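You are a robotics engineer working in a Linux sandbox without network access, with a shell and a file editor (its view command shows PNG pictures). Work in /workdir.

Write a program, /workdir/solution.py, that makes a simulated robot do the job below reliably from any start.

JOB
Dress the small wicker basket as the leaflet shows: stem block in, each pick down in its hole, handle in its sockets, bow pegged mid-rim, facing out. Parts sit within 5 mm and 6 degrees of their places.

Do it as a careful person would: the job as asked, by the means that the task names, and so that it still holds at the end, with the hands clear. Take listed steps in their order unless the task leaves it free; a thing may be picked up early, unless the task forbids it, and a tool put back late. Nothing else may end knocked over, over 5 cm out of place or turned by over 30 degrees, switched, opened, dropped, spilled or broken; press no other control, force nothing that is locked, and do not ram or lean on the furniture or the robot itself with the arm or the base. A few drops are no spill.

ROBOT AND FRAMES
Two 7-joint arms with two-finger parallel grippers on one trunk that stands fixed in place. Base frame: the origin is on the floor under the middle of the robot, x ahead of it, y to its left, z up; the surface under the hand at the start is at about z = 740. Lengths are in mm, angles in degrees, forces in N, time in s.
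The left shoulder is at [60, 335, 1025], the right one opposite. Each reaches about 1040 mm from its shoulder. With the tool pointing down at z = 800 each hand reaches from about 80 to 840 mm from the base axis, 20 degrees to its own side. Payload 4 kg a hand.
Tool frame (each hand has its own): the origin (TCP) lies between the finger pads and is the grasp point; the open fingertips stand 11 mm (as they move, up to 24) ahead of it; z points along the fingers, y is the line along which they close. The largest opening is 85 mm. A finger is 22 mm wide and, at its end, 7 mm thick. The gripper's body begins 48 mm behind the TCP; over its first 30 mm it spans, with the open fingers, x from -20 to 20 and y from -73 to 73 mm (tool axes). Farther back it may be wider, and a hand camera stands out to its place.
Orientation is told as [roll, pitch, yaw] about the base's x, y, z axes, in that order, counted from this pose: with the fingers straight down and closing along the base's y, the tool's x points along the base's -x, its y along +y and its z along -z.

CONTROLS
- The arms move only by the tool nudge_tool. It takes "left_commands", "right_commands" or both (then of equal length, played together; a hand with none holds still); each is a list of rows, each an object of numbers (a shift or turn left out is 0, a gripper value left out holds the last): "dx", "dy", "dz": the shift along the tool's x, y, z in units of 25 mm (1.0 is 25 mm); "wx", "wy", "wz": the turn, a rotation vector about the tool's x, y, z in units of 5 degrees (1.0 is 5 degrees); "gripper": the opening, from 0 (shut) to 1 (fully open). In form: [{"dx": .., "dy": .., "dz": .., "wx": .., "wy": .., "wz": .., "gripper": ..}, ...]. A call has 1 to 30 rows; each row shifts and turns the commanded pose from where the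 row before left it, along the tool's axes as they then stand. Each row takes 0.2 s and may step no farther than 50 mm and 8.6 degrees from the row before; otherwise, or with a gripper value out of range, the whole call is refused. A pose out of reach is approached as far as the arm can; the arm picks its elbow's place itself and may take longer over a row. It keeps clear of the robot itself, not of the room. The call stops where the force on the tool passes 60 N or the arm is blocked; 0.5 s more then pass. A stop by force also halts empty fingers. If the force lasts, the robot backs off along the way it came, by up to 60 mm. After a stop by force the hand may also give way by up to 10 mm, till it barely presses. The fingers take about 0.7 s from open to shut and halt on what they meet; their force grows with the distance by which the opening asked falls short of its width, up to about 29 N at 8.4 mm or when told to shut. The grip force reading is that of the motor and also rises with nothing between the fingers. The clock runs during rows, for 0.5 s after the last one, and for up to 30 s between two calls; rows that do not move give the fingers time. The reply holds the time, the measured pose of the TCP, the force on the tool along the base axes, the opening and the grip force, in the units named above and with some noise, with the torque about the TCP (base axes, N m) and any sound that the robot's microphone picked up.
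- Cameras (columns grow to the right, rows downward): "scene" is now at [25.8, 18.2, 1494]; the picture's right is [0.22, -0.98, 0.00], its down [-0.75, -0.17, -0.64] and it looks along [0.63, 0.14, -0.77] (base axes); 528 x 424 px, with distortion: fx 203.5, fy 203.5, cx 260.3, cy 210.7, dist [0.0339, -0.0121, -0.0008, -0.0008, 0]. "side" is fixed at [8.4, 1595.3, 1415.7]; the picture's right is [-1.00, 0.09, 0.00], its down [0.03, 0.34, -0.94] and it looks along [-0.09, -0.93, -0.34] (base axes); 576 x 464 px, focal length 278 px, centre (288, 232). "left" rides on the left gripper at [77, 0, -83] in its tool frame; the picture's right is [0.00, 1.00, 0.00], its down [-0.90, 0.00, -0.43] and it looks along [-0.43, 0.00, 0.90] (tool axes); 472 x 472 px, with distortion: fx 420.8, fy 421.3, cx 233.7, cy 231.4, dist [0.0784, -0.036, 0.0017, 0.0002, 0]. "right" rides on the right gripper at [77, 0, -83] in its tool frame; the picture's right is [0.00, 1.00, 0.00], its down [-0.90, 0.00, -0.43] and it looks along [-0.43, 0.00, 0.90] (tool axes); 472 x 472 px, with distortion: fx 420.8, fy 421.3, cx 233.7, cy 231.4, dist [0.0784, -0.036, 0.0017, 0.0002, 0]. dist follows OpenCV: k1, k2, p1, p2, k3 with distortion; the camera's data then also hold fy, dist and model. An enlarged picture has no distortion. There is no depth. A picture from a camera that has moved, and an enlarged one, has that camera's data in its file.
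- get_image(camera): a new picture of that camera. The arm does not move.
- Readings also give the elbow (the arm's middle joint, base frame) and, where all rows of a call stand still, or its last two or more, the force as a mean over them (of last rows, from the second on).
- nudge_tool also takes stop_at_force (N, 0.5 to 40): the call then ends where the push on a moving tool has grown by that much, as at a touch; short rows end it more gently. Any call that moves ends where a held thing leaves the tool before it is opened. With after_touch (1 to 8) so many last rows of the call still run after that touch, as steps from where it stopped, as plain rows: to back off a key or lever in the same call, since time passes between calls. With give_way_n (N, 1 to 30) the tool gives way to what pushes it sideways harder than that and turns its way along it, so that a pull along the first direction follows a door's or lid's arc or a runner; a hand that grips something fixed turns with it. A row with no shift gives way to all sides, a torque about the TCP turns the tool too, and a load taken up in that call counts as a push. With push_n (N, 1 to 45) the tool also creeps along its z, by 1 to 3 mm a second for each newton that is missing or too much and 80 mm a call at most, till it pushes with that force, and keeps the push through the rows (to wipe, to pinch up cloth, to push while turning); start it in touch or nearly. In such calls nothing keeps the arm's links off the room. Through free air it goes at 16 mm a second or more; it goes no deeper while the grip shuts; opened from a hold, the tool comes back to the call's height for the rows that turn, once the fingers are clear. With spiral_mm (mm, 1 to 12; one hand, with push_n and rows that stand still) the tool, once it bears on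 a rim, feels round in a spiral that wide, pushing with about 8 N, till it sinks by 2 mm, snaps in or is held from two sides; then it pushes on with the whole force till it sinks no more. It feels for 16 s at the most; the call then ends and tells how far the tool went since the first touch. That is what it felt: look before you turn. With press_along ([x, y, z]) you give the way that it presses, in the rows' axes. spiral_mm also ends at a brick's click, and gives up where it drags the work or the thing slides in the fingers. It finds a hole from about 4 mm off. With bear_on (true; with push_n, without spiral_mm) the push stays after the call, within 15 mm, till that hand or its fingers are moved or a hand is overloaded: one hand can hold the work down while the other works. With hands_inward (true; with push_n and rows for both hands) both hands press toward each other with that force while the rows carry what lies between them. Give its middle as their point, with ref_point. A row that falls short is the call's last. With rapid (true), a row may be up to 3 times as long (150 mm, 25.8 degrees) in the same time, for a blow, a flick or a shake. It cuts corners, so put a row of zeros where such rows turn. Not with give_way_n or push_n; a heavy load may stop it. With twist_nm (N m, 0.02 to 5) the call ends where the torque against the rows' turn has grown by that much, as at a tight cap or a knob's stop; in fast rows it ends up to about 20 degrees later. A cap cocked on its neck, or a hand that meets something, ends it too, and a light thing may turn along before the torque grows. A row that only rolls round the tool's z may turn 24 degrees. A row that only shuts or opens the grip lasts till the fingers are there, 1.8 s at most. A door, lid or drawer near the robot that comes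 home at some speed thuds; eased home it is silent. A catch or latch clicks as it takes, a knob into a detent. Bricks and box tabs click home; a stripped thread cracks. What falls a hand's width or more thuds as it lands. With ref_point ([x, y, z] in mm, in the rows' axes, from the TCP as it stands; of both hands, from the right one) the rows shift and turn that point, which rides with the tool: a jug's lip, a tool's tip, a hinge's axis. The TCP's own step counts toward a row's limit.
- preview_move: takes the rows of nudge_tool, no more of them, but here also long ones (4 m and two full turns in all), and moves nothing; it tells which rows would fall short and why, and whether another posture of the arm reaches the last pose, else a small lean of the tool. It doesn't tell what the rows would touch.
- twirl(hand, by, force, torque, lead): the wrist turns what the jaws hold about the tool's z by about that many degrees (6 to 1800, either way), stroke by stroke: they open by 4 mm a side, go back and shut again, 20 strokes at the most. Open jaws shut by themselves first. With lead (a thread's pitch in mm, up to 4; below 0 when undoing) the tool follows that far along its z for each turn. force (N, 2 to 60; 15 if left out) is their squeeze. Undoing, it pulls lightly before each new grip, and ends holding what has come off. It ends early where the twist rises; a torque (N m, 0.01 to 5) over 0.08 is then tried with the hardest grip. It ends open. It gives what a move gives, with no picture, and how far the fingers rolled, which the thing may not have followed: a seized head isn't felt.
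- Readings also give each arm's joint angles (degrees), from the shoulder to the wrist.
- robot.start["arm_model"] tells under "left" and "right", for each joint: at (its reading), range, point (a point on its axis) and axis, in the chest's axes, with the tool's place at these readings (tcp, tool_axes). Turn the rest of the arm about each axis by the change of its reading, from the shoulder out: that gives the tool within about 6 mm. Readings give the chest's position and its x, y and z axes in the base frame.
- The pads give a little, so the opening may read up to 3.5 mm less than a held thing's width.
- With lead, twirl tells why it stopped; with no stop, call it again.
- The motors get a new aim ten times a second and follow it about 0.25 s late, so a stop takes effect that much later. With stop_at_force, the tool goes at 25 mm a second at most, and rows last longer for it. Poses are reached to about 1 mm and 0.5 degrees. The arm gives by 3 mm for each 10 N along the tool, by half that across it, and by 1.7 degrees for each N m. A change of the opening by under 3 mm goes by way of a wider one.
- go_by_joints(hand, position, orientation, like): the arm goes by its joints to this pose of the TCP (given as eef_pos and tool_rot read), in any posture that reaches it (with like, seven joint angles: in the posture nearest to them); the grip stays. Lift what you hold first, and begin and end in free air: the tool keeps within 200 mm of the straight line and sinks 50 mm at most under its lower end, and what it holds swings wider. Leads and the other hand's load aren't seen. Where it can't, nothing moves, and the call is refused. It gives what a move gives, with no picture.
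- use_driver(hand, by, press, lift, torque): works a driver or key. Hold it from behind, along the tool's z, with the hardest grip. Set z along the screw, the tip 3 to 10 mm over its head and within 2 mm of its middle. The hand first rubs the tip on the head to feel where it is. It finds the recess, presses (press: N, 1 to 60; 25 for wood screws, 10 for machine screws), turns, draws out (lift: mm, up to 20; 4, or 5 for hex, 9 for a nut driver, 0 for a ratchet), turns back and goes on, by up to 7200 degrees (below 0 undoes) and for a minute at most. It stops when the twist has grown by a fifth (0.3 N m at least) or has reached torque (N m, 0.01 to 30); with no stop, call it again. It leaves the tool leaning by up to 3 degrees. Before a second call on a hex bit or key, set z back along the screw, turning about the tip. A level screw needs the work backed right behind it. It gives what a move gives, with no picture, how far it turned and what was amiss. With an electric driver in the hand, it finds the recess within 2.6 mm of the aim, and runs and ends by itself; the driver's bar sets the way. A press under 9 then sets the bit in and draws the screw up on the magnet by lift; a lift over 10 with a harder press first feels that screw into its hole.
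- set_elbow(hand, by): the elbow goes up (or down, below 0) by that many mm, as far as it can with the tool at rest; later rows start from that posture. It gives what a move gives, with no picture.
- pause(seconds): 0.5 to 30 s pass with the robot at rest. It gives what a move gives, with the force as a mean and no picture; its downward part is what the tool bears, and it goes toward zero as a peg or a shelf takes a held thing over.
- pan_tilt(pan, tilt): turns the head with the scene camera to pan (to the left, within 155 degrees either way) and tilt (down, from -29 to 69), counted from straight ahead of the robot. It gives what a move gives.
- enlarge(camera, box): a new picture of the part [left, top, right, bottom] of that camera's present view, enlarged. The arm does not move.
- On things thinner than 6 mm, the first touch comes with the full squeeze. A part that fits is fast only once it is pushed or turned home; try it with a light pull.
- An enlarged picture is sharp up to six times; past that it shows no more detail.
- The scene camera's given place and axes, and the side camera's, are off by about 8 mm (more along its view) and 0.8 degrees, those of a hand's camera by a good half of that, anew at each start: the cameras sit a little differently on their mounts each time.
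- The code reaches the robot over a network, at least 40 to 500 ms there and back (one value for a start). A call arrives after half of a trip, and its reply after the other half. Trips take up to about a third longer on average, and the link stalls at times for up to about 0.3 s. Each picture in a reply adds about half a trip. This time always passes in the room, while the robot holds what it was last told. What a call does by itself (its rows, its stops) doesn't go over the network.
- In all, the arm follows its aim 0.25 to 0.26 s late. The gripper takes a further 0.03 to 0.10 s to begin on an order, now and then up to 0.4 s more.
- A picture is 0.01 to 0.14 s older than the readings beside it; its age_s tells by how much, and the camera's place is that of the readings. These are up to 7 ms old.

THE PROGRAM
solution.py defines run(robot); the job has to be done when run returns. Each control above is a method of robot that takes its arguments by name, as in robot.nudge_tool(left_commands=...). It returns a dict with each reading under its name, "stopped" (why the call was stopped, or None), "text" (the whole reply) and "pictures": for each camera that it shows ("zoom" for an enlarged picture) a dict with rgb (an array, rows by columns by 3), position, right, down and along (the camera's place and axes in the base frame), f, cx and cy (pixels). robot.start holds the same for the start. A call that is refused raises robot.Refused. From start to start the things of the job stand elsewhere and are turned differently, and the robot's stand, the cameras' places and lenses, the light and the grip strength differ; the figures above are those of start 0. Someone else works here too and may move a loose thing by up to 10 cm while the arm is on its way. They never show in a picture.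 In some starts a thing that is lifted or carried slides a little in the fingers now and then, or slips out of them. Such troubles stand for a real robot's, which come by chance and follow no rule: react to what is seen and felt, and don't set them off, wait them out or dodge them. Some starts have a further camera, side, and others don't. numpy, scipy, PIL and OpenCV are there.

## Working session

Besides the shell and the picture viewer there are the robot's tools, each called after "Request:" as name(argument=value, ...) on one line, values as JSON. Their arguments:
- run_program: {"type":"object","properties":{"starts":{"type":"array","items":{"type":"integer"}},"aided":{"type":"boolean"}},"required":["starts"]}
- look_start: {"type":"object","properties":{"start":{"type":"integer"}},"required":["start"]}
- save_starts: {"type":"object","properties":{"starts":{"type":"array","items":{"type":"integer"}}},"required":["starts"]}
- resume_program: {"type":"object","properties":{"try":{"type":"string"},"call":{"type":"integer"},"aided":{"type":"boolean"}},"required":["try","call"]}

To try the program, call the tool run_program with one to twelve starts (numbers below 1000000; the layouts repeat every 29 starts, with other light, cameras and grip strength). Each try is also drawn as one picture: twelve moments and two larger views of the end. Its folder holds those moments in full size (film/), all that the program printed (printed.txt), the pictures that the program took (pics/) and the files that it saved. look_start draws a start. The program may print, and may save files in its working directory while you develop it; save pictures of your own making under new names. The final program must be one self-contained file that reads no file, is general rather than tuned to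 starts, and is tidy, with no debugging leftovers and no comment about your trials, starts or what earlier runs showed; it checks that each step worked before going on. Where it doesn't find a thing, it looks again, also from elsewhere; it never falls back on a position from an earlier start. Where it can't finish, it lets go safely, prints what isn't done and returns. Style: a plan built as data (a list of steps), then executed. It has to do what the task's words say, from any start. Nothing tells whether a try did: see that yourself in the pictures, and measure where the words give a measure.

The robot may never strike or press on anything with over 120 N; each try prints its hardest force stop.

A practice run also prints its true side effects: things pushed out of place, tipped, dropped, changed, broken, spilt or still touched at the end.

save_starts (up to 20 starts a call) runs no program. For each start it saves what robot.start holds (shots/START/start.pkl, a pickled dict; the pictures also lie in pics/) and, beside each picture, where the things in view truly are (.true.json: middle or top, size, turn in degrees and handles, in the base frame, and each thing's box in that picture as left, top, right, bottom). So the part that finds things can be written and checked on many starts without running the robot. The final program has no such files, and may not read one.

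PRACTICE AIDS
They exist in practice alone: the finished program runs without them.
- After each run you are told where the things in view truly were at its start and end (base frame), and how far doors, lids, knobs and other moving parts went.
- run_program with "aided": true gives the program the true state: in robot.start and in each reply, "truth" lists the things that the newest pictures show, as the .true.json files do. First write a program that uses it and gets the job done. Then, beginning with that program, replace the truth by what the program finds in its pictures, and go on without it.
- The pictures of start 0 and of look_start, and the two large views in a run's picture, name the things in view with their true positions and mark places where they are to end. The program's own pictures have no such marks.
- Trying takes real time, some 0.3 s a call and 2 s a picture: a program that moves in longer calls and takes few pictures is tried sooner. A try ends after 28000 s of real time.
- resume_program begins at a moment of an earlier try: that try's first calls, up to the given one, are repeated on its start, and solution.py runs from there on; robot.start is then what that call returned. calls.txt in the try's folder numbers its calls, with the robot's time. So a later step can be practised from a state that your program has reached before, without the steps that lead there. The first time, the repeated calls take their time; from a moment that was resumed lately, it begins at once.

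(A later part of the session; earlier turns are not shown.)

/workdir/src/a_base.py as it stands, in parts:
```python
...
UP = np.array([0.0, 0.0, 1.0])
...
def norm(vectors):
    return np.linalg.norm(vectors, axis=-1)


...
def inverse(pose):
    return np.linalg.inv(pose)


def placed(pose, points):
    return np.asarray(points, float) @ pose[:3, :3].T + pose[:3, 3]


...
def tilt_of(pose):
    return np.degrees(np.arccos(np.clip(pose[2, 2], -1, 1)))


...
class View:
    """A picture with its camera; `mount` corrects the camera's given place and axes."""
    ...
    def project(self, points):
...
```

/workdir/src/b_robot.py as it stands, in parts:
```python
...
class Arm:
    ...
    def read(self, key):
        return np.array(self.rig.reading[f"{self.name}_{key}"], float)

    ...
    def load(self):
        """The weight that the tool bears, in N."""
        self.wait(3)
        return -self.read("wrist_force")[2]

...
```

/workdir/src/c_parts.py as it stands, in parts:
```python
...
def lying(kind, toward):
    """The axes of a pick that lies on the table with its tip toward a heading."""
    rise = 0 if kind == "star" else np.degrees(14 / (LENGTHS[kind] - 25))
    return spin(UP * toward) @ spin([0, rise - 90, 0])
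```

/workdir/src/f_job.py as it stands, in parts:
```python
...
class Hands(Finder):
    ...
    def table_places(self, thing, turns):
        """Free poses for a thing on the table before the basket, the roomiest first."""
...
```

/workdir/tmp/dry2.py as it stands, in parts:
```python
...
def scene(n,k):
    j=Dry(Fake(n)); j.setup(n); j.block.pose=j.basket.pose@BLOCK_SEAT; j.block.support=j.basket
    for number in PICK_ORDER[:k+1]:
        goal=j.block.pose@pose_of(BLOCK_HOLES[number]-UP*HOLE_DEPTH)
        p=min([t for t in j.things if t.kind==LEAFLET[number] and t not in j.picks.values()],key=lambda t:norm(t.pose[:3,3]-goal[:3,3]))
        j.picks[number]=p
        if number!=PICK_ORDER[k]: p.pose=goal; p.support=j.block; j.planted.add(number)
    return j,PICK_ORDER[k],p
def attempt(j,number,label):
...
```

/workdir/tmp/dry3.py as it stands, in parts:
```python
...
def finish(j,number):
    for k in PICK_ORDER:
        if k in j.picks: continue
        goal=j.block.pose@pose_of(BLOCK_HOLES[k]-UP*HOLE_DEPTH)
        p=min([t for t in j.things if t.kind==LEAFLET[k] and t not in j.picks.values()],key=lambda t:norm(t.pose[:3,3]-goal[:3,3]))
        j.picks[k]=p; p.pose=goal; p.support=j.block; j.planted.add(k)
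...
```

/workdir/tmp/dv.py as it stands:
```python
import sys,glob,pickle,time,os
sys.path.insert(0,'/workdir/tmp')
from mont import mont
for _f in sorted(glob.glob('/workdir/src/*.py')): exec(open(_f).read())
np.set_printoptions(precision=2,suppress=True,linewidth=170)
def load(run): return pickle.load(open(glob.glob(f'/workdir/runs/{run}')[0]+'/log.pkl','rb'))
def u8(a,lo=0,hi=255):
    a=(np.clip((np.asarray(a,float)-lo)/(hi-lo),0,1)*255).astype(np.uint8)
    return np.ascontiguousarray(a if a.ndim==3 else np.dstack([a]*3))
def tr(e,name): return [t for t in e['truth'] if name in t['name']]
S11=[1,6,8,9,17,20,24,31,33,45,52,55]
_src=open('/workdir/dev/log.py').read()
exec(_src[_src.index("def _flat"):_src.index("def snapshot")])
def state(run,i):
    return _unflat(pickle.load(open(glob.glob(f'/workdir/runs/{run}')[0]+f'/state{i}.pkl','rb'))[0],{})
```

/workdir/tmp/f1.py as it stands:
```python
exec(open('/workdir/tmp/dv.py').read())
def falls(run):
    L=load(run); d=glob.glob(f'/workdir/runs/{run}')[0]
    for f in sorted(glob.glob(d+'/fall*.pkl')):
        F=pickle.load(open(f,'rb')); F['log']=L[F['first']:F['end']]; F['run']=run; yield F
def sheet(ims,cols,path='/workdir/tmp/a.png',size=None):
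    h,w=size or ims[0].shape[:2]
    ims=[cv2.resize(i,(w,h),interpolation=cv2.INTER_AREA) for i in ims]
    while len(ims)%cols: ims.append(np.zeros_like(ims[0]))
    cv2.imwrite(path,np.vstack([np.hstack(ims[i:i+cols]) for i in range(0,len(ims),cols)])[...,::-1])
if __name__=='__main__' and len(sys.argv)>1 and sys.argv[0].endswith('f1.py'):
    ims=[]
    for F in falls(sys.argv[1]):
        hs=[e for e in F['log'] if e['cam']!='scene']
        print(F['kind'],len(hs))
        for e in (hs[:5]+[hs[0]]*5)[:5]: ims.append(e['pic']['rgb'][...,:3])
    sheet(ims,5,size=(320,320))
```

```bash
cd /workdir && cat > tmp/p2.py <<'EOF'
exec(open("/workdir/tmp/dry3.py").read().rsplit("if __name__",1)[0])
for n in [int(a) for a in sys.argv[1:]]:
  for k in (0,1,3,4,5,6):
    j,number,p=scene(n,k); finish(j,number)
    p.pose=j.table_places(p,[lying(p.kind,(30,-60,80)[k%3])])[0]; p.support=None; p.lost=True
    attempt(j,number,f'{n} {p.kind} {number}')
EOF
(python tmp/p2.py 0 9 > /tmp/a.txt & python tmp/p2.py 8 24 > /tmp/b.txt; wait); sed -E 's/show lean.*//' /tmp/a.txt /tmp/b.txt | cut -c1-150
```

```text
0 willow 2 ok 15s cpu l:tilt50/at180/drop0/block 
0 willow 3 ok 11s cpu r:tilt60/at180/drop0/block 
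0 willow 4 ok 12s cpu l:tilt50/at180/drop0/block 
0 eucalyptus 0 ok 12s cpu l:tilt60/at149/drop9/block 
0 eucalyptus 5 ok 10s cpu r:tilt50/at149/drop6/block 
0 cotton 7 ok 8s cpu r:tilt60/at95/drop0/block 
8 willow 2 ok 7s cpu l:tilt40/at180/drop15/block 
8 willow 3 ok 9s cpu l:tilt50/at180/drop15/block 
8 willow 4 ok 5s cpu r:tilt70/at180/drop0/block 
8 eucalyptus 0 ok 10s cpu l:tilt50/at149/drop6/block 
8 eucalyptus 5 ok 9s cpu r:tilt50/at149/drop12/block 
8 cotton 7 ok 7s cpu r:tilt60/at95/drop0/block 
24 willow 2 ok 13s cpu l:tilt40/at180/drop0/block 
24 willow 3 ok 11s cpu r:tilt40/at180/drop0/block 
24 willow 4 ok 10s cpu l:tilt40/at180/drop0/block 
24 eucalyptus 0 ok 9s cpu l:tilt60/at75/drop15/block 
24 eucalyptus 5 ok 8s cpu r:tilt50/at149/drop0/block 
24 cotton 7 ok 8s cpu r:tilt60/at95/drop0/block Traceback (most recent call last):
  File "/workdir/tmp/p2.py", line 5, in <module>
    p.pose=j.table_places(p,[lying(p.kind,(30,-60,80)[k%3])])[0]; p.support=None; p.lost=True
           ~~~~~~~~~~~~~~~~~~~~~~~~~~~~~~~~~~~~~~~~~~~~~~~~~~^^^
IndexError: list index out of range
```

```bash
cd /workdir && sed -n '/^def find_rod/,/^def fit_held_block/p' src/d_vision.py; cat > tmp/p2.py <<'EOF'
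exec(open('/workdir/tmp/f1.py').read())
L=load('037_start58'); ims=[]
for e in L:
    if e['cam']=='scene' and e['hold'] and (660<e['t']<695 or 1195<e['t']<1218):
        (name,(kind,hold)),=e['hold'].items(); v=View(e['pic'],e['mount'][name][1]); th=e['pose'][name]@hold; im=v.rgb.copy()
        for z in (0,75,180): cv2.circle(im,v.project(placed(th,UP*z)).astype(int).tolist(),4,(255,0,0),1)
        T=[t for t in e['truth'] if 'willow' in t['name']]; T=min(T,key=lambda t:norm(placed(th,UP*102)-t['centre'])) if T else None
        if T: print(round(e['t']),placed(inverse(e['pose'][name]),T['centre']),T['tilt'],round(tilt_of(th)),placed(hold,UP*102),e['pose'][name][:3,3])
        ims.append(im)
sheet(ims,5,size=(290,360))
EOF
python tmp/p2.py
```

```text
def find_rod(view, tip, axis, radius, length, reach):
    """A brown rod before the table, near its expected tip and axis: two points of it, or None."""
    sight = unit(view.place - tip)
    side = unit(np.cross(axis, sight))
    ups, across = np.arange(-reach - 10, length, 0.5), np.arange(-reach - 14, reach + 14, 0.25)
    colours = view.colours(tip + ups[:, None, None] * axis + across[:, None] * side)
    warmth = (colours[..., 0] - colours[..., 2] * np.exp(view.cast + 0.1)) / np.median(colours[..., 2])
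    brown = np.clip(warmth / 0.25, 0, 1)
    core = ndimage.uniform_filter1d(brown, int(6 * radius) | 1, axis=1)
    flank = int(4 * (2 * radius + 3))
    ridge = core - np.maximum(np.roll(core, flank, 1), np.roll(core, -flank, 1))

    def along_line(image, offsets):
        columns = np.rint((offsets - across[0]) * 4).astype(int).clip(0, len(across) - 1)
        return image[np.arange(len(ups)), columns]

    ends = grid(np.arange(-reach, reach + 0.1), np.arange(-reach, reach + 0.1)).reshape(-1, 2)
    ends = ends[np.abs(ends[:, 0] - ends[:, 1]) <= 0.3 * length]
    lines = ends[:, :1] + (ends[:, 1:] - ends[:, :1]) * ups / length
    line = lines[along_line(ridge, lines)[:, ups > 0].mean(1).argmax()]
    evidence = np.cumsum((along_line(ridge, line) - 0.3)[::-1])[::-1]
    if evidence.max() < 0.25 * length:
        return None
    rows = (along_line(ridge, line) > 0.4) & (ups > ups[evidence.argmax()] + 4)
    if rows.sum() < 16:
        return None
    for _ in range(2):
        weights = brown[rows] * (np.abs(across - line[rows, None]) < radius + 3.5) + 1e-9
        middles = weights @ across / weights.sum(1)
        good = np.abs(middles - line[rows]) <= max(0.4, np.percentile(np.abs(middles - line[rows]), 80))
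        slope, offset = np.polyfit(ups[rows][good], middles[good], 1)
        line = offset + slope * ups
    strength = along_line(ndimage.uniform_filter1d(warmth, int(4 * radius) | 1, axis=1), line)
    first = np.flatnonzero(rows)[:16]
    evidence = np.cumsum((strength - 0.4 * np.median(strength[first]))[::-1])[::-1]
    end = ups[np.where(np.abs(ups - ups[first[0]] + 4) < 8, evidence, -np.inf).argmax()]
    end += 0.5 * radius * abs(sight @ axis) / np.sqrt(1 - (sight @ axis) ** 2)
    return [tip + axis * up + side * (offset + slope * up) for up in (end, length)]


def fit_hold(hold, pinch, sightings):
    """Refits a held thing's pose in the hand to sightings of its rods.

    A sighting is (tool pose, camera place, the rod's tip in the thing's frame, the two points seen).
    Gives the pose and the worst misfit.
    """
    def posed(values):
        return hold @ pose_of(values[:3]) @ turned(pinch, values[3:6])

    def misfits(values):
        errors = []
        for tool, camera, tip, (low, high) in sightings:
            side = unit(np.cross(high - low, camera - low))
            up = unit(np.cross(camera - low, side))
            foot, top = placed(tool @ posed(values), [tip, tip + UP * norm(high - low)]) - values[6:]
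            errors += [(foot - low) @ side, (foot - low) @ up / 2,
                       (top - high) @ side * min(1, norm(high - low) / 80)]
        return np.array(errors)

    leeway = np.array([4, 4, 4, 8, 8, 8, 1, 1, 1])
    fit = least_squares(lambda values: np.r_[misfits(values) / 0.3, values / leeway], np.zeros(9))
    return posed(fit.x), float(np.abs(misfits(fit.x)).max())


def fit_mount(block, sightings, leeway):
    """Fits a camera's mount and the block's pose to sightings (picture, holes' numbers, pixels)."""
    def posed(values):
        return standing(*(block[:3, 3] + values[6:9]), yaw_of(block) + values[9])

    def misfits(values):
        return np.concatenate([View(picture, values[:6]).project(placed(posed(values), BLOCK_HOLES[numbers]))
                               - pixels for picture, numbers, pixels in sightings]).ravel()

    fit = least_squares(lambda values: np.r_[misfits(values), 0.3 * values / leeway], np.zeros(10),
                        x_scale=leeway, loss="soft_l1", f_scale=0.7)
    return fit.x[:6], posed(fit.x), float(np.std(misfits(fit.x)))
667 [-60.29   0.8   61.26] 25 25 [-60.26   0.18  62.43] [496.8 113.7 941. ]
670 [-60.12   1.33  60.72] 50 50 [-60.26   0.18  62.43] [492.9 171.9 892.6]
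673 [-59.67   1.    61.23] 50 50 [-60.26   0.18  62.43] [491.1 172.7 891.6]
676 [-59.78   1.22  61.07] 52 50 [-33.36 -12.98  52.82] [486.3 190.7 886. ]
678 [-60.61   0.93  60.68] 52 50 [-33.36 -12.98  52.82] [492.5 189.7 887.8]
682 [-59.82   1.16  61.01] 24 25 [-33.36 -12.98  52.82] [509.4  97.1 921. ]
685 [-59.93   1.42  60.83] 25 25 [-26.83 -17.31  48.12] [515.7  94.8 913.4]
687 [-61.19   1.52  60.27] 26 25 [-26.83 -17.31  48.12] [511.6  89.9 914.5]
692 [-60.93   1.63  60.39] 52 50 [-26.83 -17.31  48.12] [491.6 133.5 886.1]
1199 [-60.71   1.46  61.09] 25 25 [-59.94   0.53  62.25] [496.2 115.  940.1]
1204 [-59.97   1.67  61.06] 50 50 [-59.94   0.53  62.25] [491.7 169.7 895. ]
1206 [-59.7    1.91  60.99] 51 50 [-59.94   0.53  62.25] [489.6 173.9 892.1]
1209 [-60.17   1.63  60.72] 51 50 [-39.25 -12.55  54.08] [492.  148.4 889.8]
1211 [-59.94   1.67  61.47] 51 50 [-39.25 -12.55  54.08] [496. 148. 891.]
1216 [-60.47   1.55  60.78] 25 25 [-39.25 -12.55  54.08] [507.9 104.  922.7]
```

View /workdir/tmp/a.png

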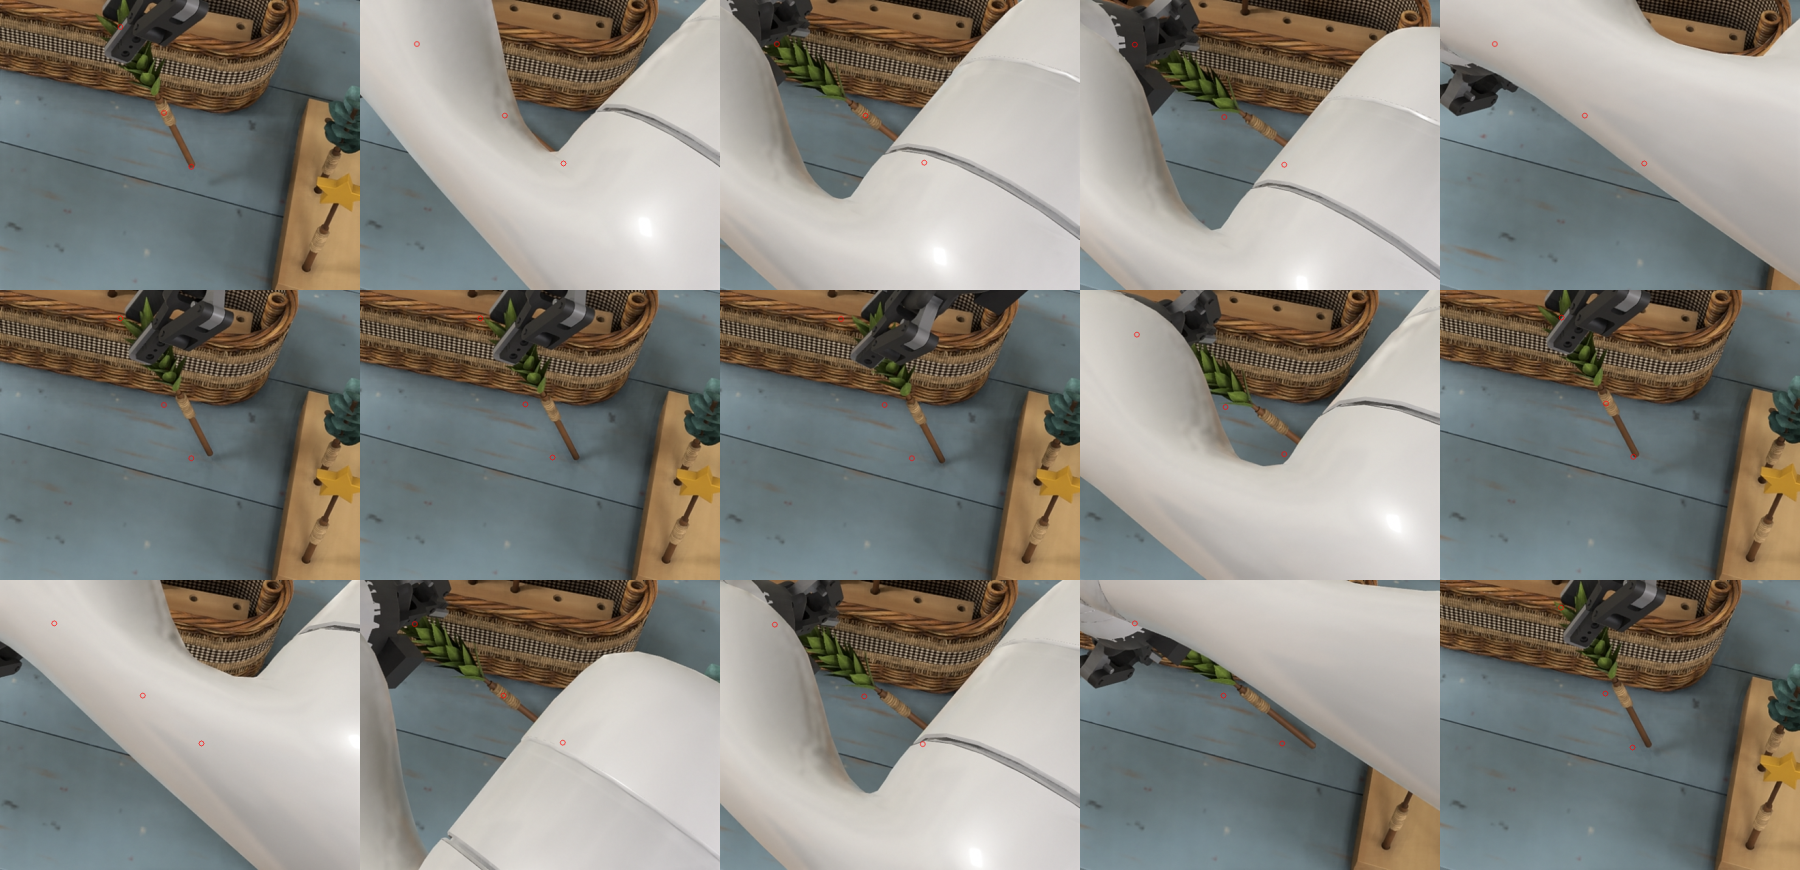

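```bash
cd /workdir && wc -l src/*.py && cat src/a_base.py src/b_robot.py
```

```text
   197 src/a_base.py
   212 src/b_robot.py
   140 src/c_parts.py
   257 src/d_vision.py
   180 src/d_vision2.py
   415 src/e_room.py
   779 src/f_job.py
    63 src/g_plan.py
  2243 total
"""Dress the small wicker basket: stem block, twelve picks, handle and bow.

Lengths are in mm and angles in degrees. A pose is a 4 x 4 matrix in the base frame.
"""
import copy
import itertools
from contextlib import suppress
from dataclasses import dataclass, replace
from functools import cache, cached_property

import cv2
import numpy as np
from scipy import ndimage
from scipy.optimize import least_squares
from scipy.spatial import KDTree
from scipy.spatial.distance import cdist
from scipy.spatial.transform import Rotation


def note(*words):
    pass


class Trouble(Exception):
    """A step did not work."""


class OutOfReach(Trouble):
    """A hand cannot get to a pose."""


class HemmedIn(Trouble):
    """A thing cannot be taken while the others stand as they do."""


# ---------------------------------------------------------------- geometry

UP = np.array([0.0, 0.0, 1.0])
TOOL_DOWN = np.diag([-1.0, 1.0, -1.0])


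def norm(vectors):
    return np.linalg.norm(vectors, axis=-1)


def unit(vector):
    return np.asarray(vector, float) / np.linalg.norm(vector)


def wrap(angle, period=360):
    return (angle + period / 2) % period - period / 2


def heading(vector):
    return np.degrees(np.arctan2(vector[1], vector[0]))


def level(angle):
    """The level unit vector with this heading."""
    return np.array([np.cos(np.radians(angle)), np.sin(np.radians(angle)), 0.0])


def spin(vector):
    return Rotation.from_rotvec(vector, degrees=True).as_matrix()


def spin_of(matrix):
    return Rotation.from_matrix(matrix).as_rotvec(degrees=True)


def pose_of(place, axes=np.eye(3)):
    pose = np.eye(4)
    pose[:3, :3], pose[:3, 3] = axes, place
    return pose


def standing(x, y, z, yaw):
    """The pose of an upright thing."""
    return pose_of([x, y, z], spin(UP * yaw))


def yaw_of(pose):
    return heading(pose[:3, 0])


def inverse(pose):
    return np.linalg.inv(pose)


def placed(pose, points):
    return np.asarray(points, float) @ pose[:3, :3].T + pose[:3, 3]


def shifted(pose, shift):
    return pose_of(pose[:3, 3] + shift, pose[:3, :3])


def turned(point, turn):
    """The pose that turns about a point by a rotation vector."""
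    return pose_of(point - spin(turn) @ point, spin(turn))


def turn_between(first, second):
    return spin_of(first[:3, :3].T @ second[:3, :3])


def tilt_of(pose):
    return np.degrees(np.arccos(np.clip(pose[2, 2], -1, 1)))


def between(first, second, share):
    return pose_of(first[:3, 3] * (1 - share) + second[:3, 3] * share,
                   first[:3, :3] @ spin(turn_between(first, second) * share))


def leaning(toward, tilt):
    """Tool axes: fingers down but swung toward a heading, the hand's camera on that side."""
    swing = Rotation.from_euler("ZY", [toward, -tilt], degrees=True)
    return swing.as_matrix() @ np.diag([1.0, -1.0, -1.0])


def grid(first, second):
    """All pairs of two ranges, as an array of rows by columns by 2."""
    return np.stack(np.meshgrid(first, second, indexing="ij"), -1)


def at_height(points, z):
    points = np.asarray(points, float)
    return np.concatenate([points[..., :2], np.full(points.shape[:-1] + (1,), z, float)], -1)


# ---------------------------------------------------------------- pictures

class View:
    """A picture with its camera; `mount` corrects the camera's given place and axes."""

    def __init__(self, picture, mount=np.zeros(6)):
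        self.picture = picture
        self.rgb = np.ascontiguousarray(picture["rgb"][..., :3])
        given = np.array([picture[key] for key in ("right", "down", "along")], float).T
        left, _, right = np.linalg.svd(given)
        given = left @ right
        self.place = np.asarray(picture["position"], float) + given @ mount[:3]
        self.axes = given @ spin(mount[3:])
        self.focal = np.array([picture["f"], picture.get("fy", picture["f"])], float)
        self.middle = np.array([picture["cx"], picture["cy"]], float)
        self.size = np.array(self.rgb.shape[1::-1])
        self.lens = picture.get("dist")

    @cached_property
    def cast(self):
        """The warmth of the coolest stretch of the picture, which is the table's paint."""
        coarse = self.rgb[::6, ::6].reshape(-1, 3) + 4.0
        coarse = coarse[coarse.max(1) >= np.percentile(coarse.max(1), 30)]
        return np.percentile(np.log(coarse[:, 0] / coarse[:, 2]), 10)

    def within(self, pose):
        """The same view, with its camera told in the frame of this pose."""
        view = copy.copy(self)
        view.place, view.axes = placed(inverse(pose), self.place), pose[:3, :3].T @ self.axes
        return view

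    def project(self, points):
        local = (np.asarray(points, float) - self.place) @ self.axes
        depth = np.maximum(local[..., 2], 1.0)
        x, y = local[..., 0] / depth, local[..., 1] / depth
        if self.lens is not None:
            k1, k2, p1, p2, k3 = self.lens
            rr = np.minimum(x * x + y * y, 3.0)
            gain = 1 + rr * (k1 + rr * (k2 + rr * k3))
            x, y = (x * gain + 2 * p1 * x * y + p2 * (rr + 2 * x * x),
                    y * gain + 2 * p2 * x * y + p1 * (rr + 2 * y * y))
        return np.stack([x, y], -1) * self.focal + self.middle

    def shows(self, points, border=3):
        pixels = self.project(points)
        return np.all((pixels > border) & (pixels < self.size - 1 - border), -1)

    def colours(self, points):
        """The colours seen at an array of points."""
        pixels = self.project(points)
        image = self.rgb.astype(np.float32)
        return np.stack([ndimage.map_coordinates(image[..., channel], [pixels[..., 1], pixels[..., 0]],
                                                 order=1, mode="nearest")
                         for channel in range(3)], -1)

    def tones_of(self, colours):
        """Warmth (0 on the table's paint, 0.8 on wood), greenness and lightness."""
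        red, green, blue = np.moveaxis(np.log(colours + 4), -1, 0)
        return np.stack([red - blue - self.cast, green - (red + blue) / 2, (red + green + blue) / 3], -1)

    def tones(self, points):
        return self.tones_of(self.colours(points))

    def wood(self, points):
        """From 0 where the table or something grey is seen to 1 where wood or wicker is."""
        return np.clip((self.tones(points)[..., 0] - 0.3) / 0.35, 0, 1)


# ---------------------------------------------------------------- the robot

UPPER_ARM, FOREARM, HAND_LENGTH = 421.0, 314.0, 310.0
LOWEST_WRIST = 955.0
FULL_OPENING = 85.0
CAMERA_PLACE = np.array([77.0, 0.0, -83.0])
CAMERA_ALONG = np.array([-0.4292, 0.0, 0.9032])
CAMERA_DOWN_TILT = 25
EASY_POSTURE = [0, 10, 0, 80, 0, 90, 0]


class Rig:
    """The robot, its newest readings and what is known of its cameras' mounts."""

    def __init__(self, robot):
        self.robot = robot
        self.reading = dict(robot.start)
        self.scene_frame = robot.start["pictures"]["scene"]
        self.arms = [Arm(self, "left", 1), Arm(self, "right", -1)]

    def call(self, control, **arguments):
        try:
            reply = getattr(self.robot, control)(**arguments)
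        except self.robot.Refused as refusal:
            raise Trouble(f"{control} was refused: {refusal}") from refusal
        self.reading.update(reply)
        return reply

    def picture(self, camera, box=None):
        if box is None:
            return self.call("get_image", camera=camera)["pictures"][camera]
        return self.call("enlarge", camera=camera, box=box)["pictures"]["zoom"]

    def scene_view(self, points, mount=np.zeros(6)):
        """The head camera's picture, enlarged round these points."""
        whole = View(self.scene_frame, mount)
        pixels = whole.project(np.reshape(points, (-1, 3)))
        low, high = pixels.min(0), pixels.max(0)
        half = whole.size * np.clip(np.max((high - low + 4) / whole.size), 1 / 6, 1) / 2
        middle = np.clip((low + high) / 2, half, whole.size - half)
        box = [int(round(edge)) for edge in (*(middle - half), *(middle + half))]
        return View(self.picture("scene", box), mount)


class Arm:
    def __init__(self, rig, name, side):
        self.rig, self.name, self.side = rig, name, side
        self.shoulder = np.array([60.0, 335.0 * side, 1025.0])
        self.rest = pose_of([340, 500 * side, 1150], leaning(0, 10))
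        self.mount = np.zeros(6)
        self.scene_mount = np.zeros(6)
        self.aim = self.pose
        self.unreached = []
        self.opening = FULL_OPENING
        self.held = None
        self.hold = None
        self.held_width = 0.0

    def read(self, key):
        return np.array(self.rig.reading[f"{self.name}_{key}"], float)

    @property
    def pose(self):
        turn = Rotation.from_euler("xyz", self.read("tool_rot"), degrees=True)
        return pose_of(self.read("eef_pos"), turn.as_matrix() @ TOOL_DOWN)

    @property
    def width(self):
        return float(self.read("gripper_width"))

    @property
    def twisted(self):
        """Whether the shoulder or the wrist has flipped, so that the joints are near their stops."""
        angles = self.read("joint angles")
        if self.held:
            return np.abs(angles[::2]).max() > 160
        return np.abs(angles[[0, 2, 4]]).max() > 85 or angles[5] < 0

    def wrist_and_elbow(self, pose):
        """Their places from the shoulder for a pose, with the elbow at its highest."""
        wrist = pose[:3, 3] - HAND_LENGTH * pose[:3, 2] - self.shoulder
        along, distance = unit(wrist), np.clip(norm(wrist), 250, 730)
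        foot = (UPPER_ARM ** 2 - FOREARM ** 2 + distance ** 2) / (2 * distance)
        return wrist, along * foot + unit(UP - along * along[2]) * np.sqrt(UPPER_ARM ** 2 - foot ** 2)

    def reach(self, pose):
        """How far inside the arm's easy range a pose lies, roughly in mm.

        A wrist that is straight or bent back is barely inside, and only while the hand is not rolled over.
        """
        for other in self.unreached:
            if norm(other[:3, 3] - pose[:3, 3]) < 25 and norm(turn_between(other, pose)) < 12:
                return -30
        wrist, elbow = self.wrist_and_elbow(pose)
        forearm, distance = unit(wrist - elbow) @ pose[:3, :3], norm(wrist)
        bend, roll = np.degrees(np.arccos(forearm[2])), abs(heading(forearm))
        hinge = level(heading(wrist) - 90) @ pose[:3, :3]
        askew = np.degrees(np.arccos(np.clip(hinge[1], -1, 1)))
        swivel = abs(heading([forearm[0] * hinge[1] - forearm[1] * hinge[0], hinge[2]]))
        easy = min(distance - 290, 5 * (112 - bend), 5 * (bend - 20), 1.2 * (160 - roll), 1.5 * (120 - swivel))
        barely = min(5, distance - 265, 3 * (65 - bend), 80 - askew)
        return min(max(easy, barely), 720 - distance, 2 * (self.shoulder[2] + wrist[2] - LOWEST_WRIST))

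    def lift_elbow(self):
        sag = self.shoulder + self.wrist_and_elbow(self.pose)[1] - self.read("elbow")
        if norm(sag) > 60 and sag[2] > 5:
            with suppress(Trouble):
                self.rig.call("set_elbow", hand=self.name, by=float(sag[2]) + 5)
                self.aim = self.pose

    def rows(self, path, step, turn):
        rows, last = [], self.aim
        for pose in path:
            shift, swing = pose[:3, 3] - last[:3, 3], turn_between(last, pose)
            count = int(np.ceil(max(norm(shift) / step, norm(swing[:2]) / turn, norm(swing) / 8.4, 1)))
            for index in range(count):
                axes = last[:3, :3] @ spin(swing * index / count)
                values = np.r_[shift @ axes / 25, swing / 5] / count
                rows.append(dict(zip(("dx", "dy", "dz", "wx", "wy", "wz"), np.round(values, 4).tolist())))
            last = pose
        return rows

    def send(self, rows, **options):
        """Plays rows and tells why they were stopped, if they were."""
        for first in range(0, len(rows), 30):
            stop = self.rig.call("nudge_tool", **{f"{self.name}_commands": rows[first:first + 30]},
                                 **options)["stopped"]
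            if stop:
                self.aim = self.pose
                self.check_hold(stop)
                return stop
        return None

    def check_hold(self, stop=None):
        if self.held and ("left the" in (stop or "") or self.width < min(0.4 * self.held_width, 3.0)):
            thing, self.held = self.held, None
            thing.pose, thing.lost = self.pose @ self.hold, True
            note("SLIP", stop, self.width, self.pose[:3, 3], thing.pose[:3, 3])
            raise Trouble(f"the {thing.kind} left the fingers")

    def move(self, *path, step=45, turn=8):
        """Moves through free air."""
        stop = self.send(self.rows(path, step, turn))
        if stop:
            raise Trouble(f"the {self.name} hand did not arrive: {stop}")
        self.aim = path[-1]
        self.check_hold()
        if norm(self.pose[:3, 3] - self.aim[:3, 3]) > 15 or norm(turn_between(self.pose, self.aim)) > 8:
            self.unreached += [] if self.twisted else [self.aim]
            self.aim = self.pose
            raise OutOfReach(f"the {self.name} hand fell short")

    def wait(self, rows=1):
        self.send([{"dx": 0.0}] * rows)

    def feel(self, goal, force, step=5):
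        """Moves slowly toward a pose and tells whether a touch ended the move."""
        if self.send(self.rows([goal], step, 2), stop_at_force=force):
            return True
        self.aim = goal
        self.check_hold()
        return False

    def load(self):
        """The weight that the tool bears, in N."""
        self.wait(3)
        return -self.read("wrist_force")[2]

    def probe(self, sway):
        """Sways the hand to both sides; gives the torque (N m) with which its load is held from below."""
        middle, torques = self.aim, []
        for sign in (1, -1):
            self.move(shifted(middle, sway * sign))
            torques.append(self.read("moment") @ np.cross(UP, unit(sway)))
        self.move(middle)
        note("probe", np.array(torques) * 100)
        return abs(torques[0] - torques[1])

    def joints_to(self, pose, posture):
        angles = Rotation.from_matrix(pose[:3, :3] @ TOOL_DOWN).as_euler("xyz", degrees=True)
        stop = self.rig.call("go_by_joints", hand=self.name, position=pose[:3, 3].tolist(),
                             orientation=angles.tolist(), like=list(posture))["stopped"]
        self.aim = self.pose if stop else pose
        self.check_hold(stop)
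        if stop:
            raise Trouble(f"the {self.name} hand did not arrive: {stop}")

    def settle(self, pose, points=np.zeros(3), tolerance=0.6):
        """Takes up a near pose exactly, judged by points that ride with the tool."""
        aim = pose
        for _ in range(3):
            self.joints_to(aim, self.read("joint angles").tolist())
            errors = np.atleast_2d(placed(pose, points) - placed(self.pose, points))
            if norm(errors[:, :2]).max() < tolerance:
                return
            aim = shifted(aim, 0.6 * errors.mean(0))

    def grip(self, opening):
        self.opening = float(np.clip(opening, 0, FULL_OPENING))
        self.send([{"gripper": self.opening / FULL_OPENING}])
        return self.width

    def view(self):
        self.wait()
        return View(self.rig.picture(self.name), self.mount)


def viewing(point, distance, axes):
    """The tool pose at which the hand's camera looks at a point."""
    return pose_of(point - axes @ (CAMERA_PLACE + CAMERA_ALONG * distance), axes)
```

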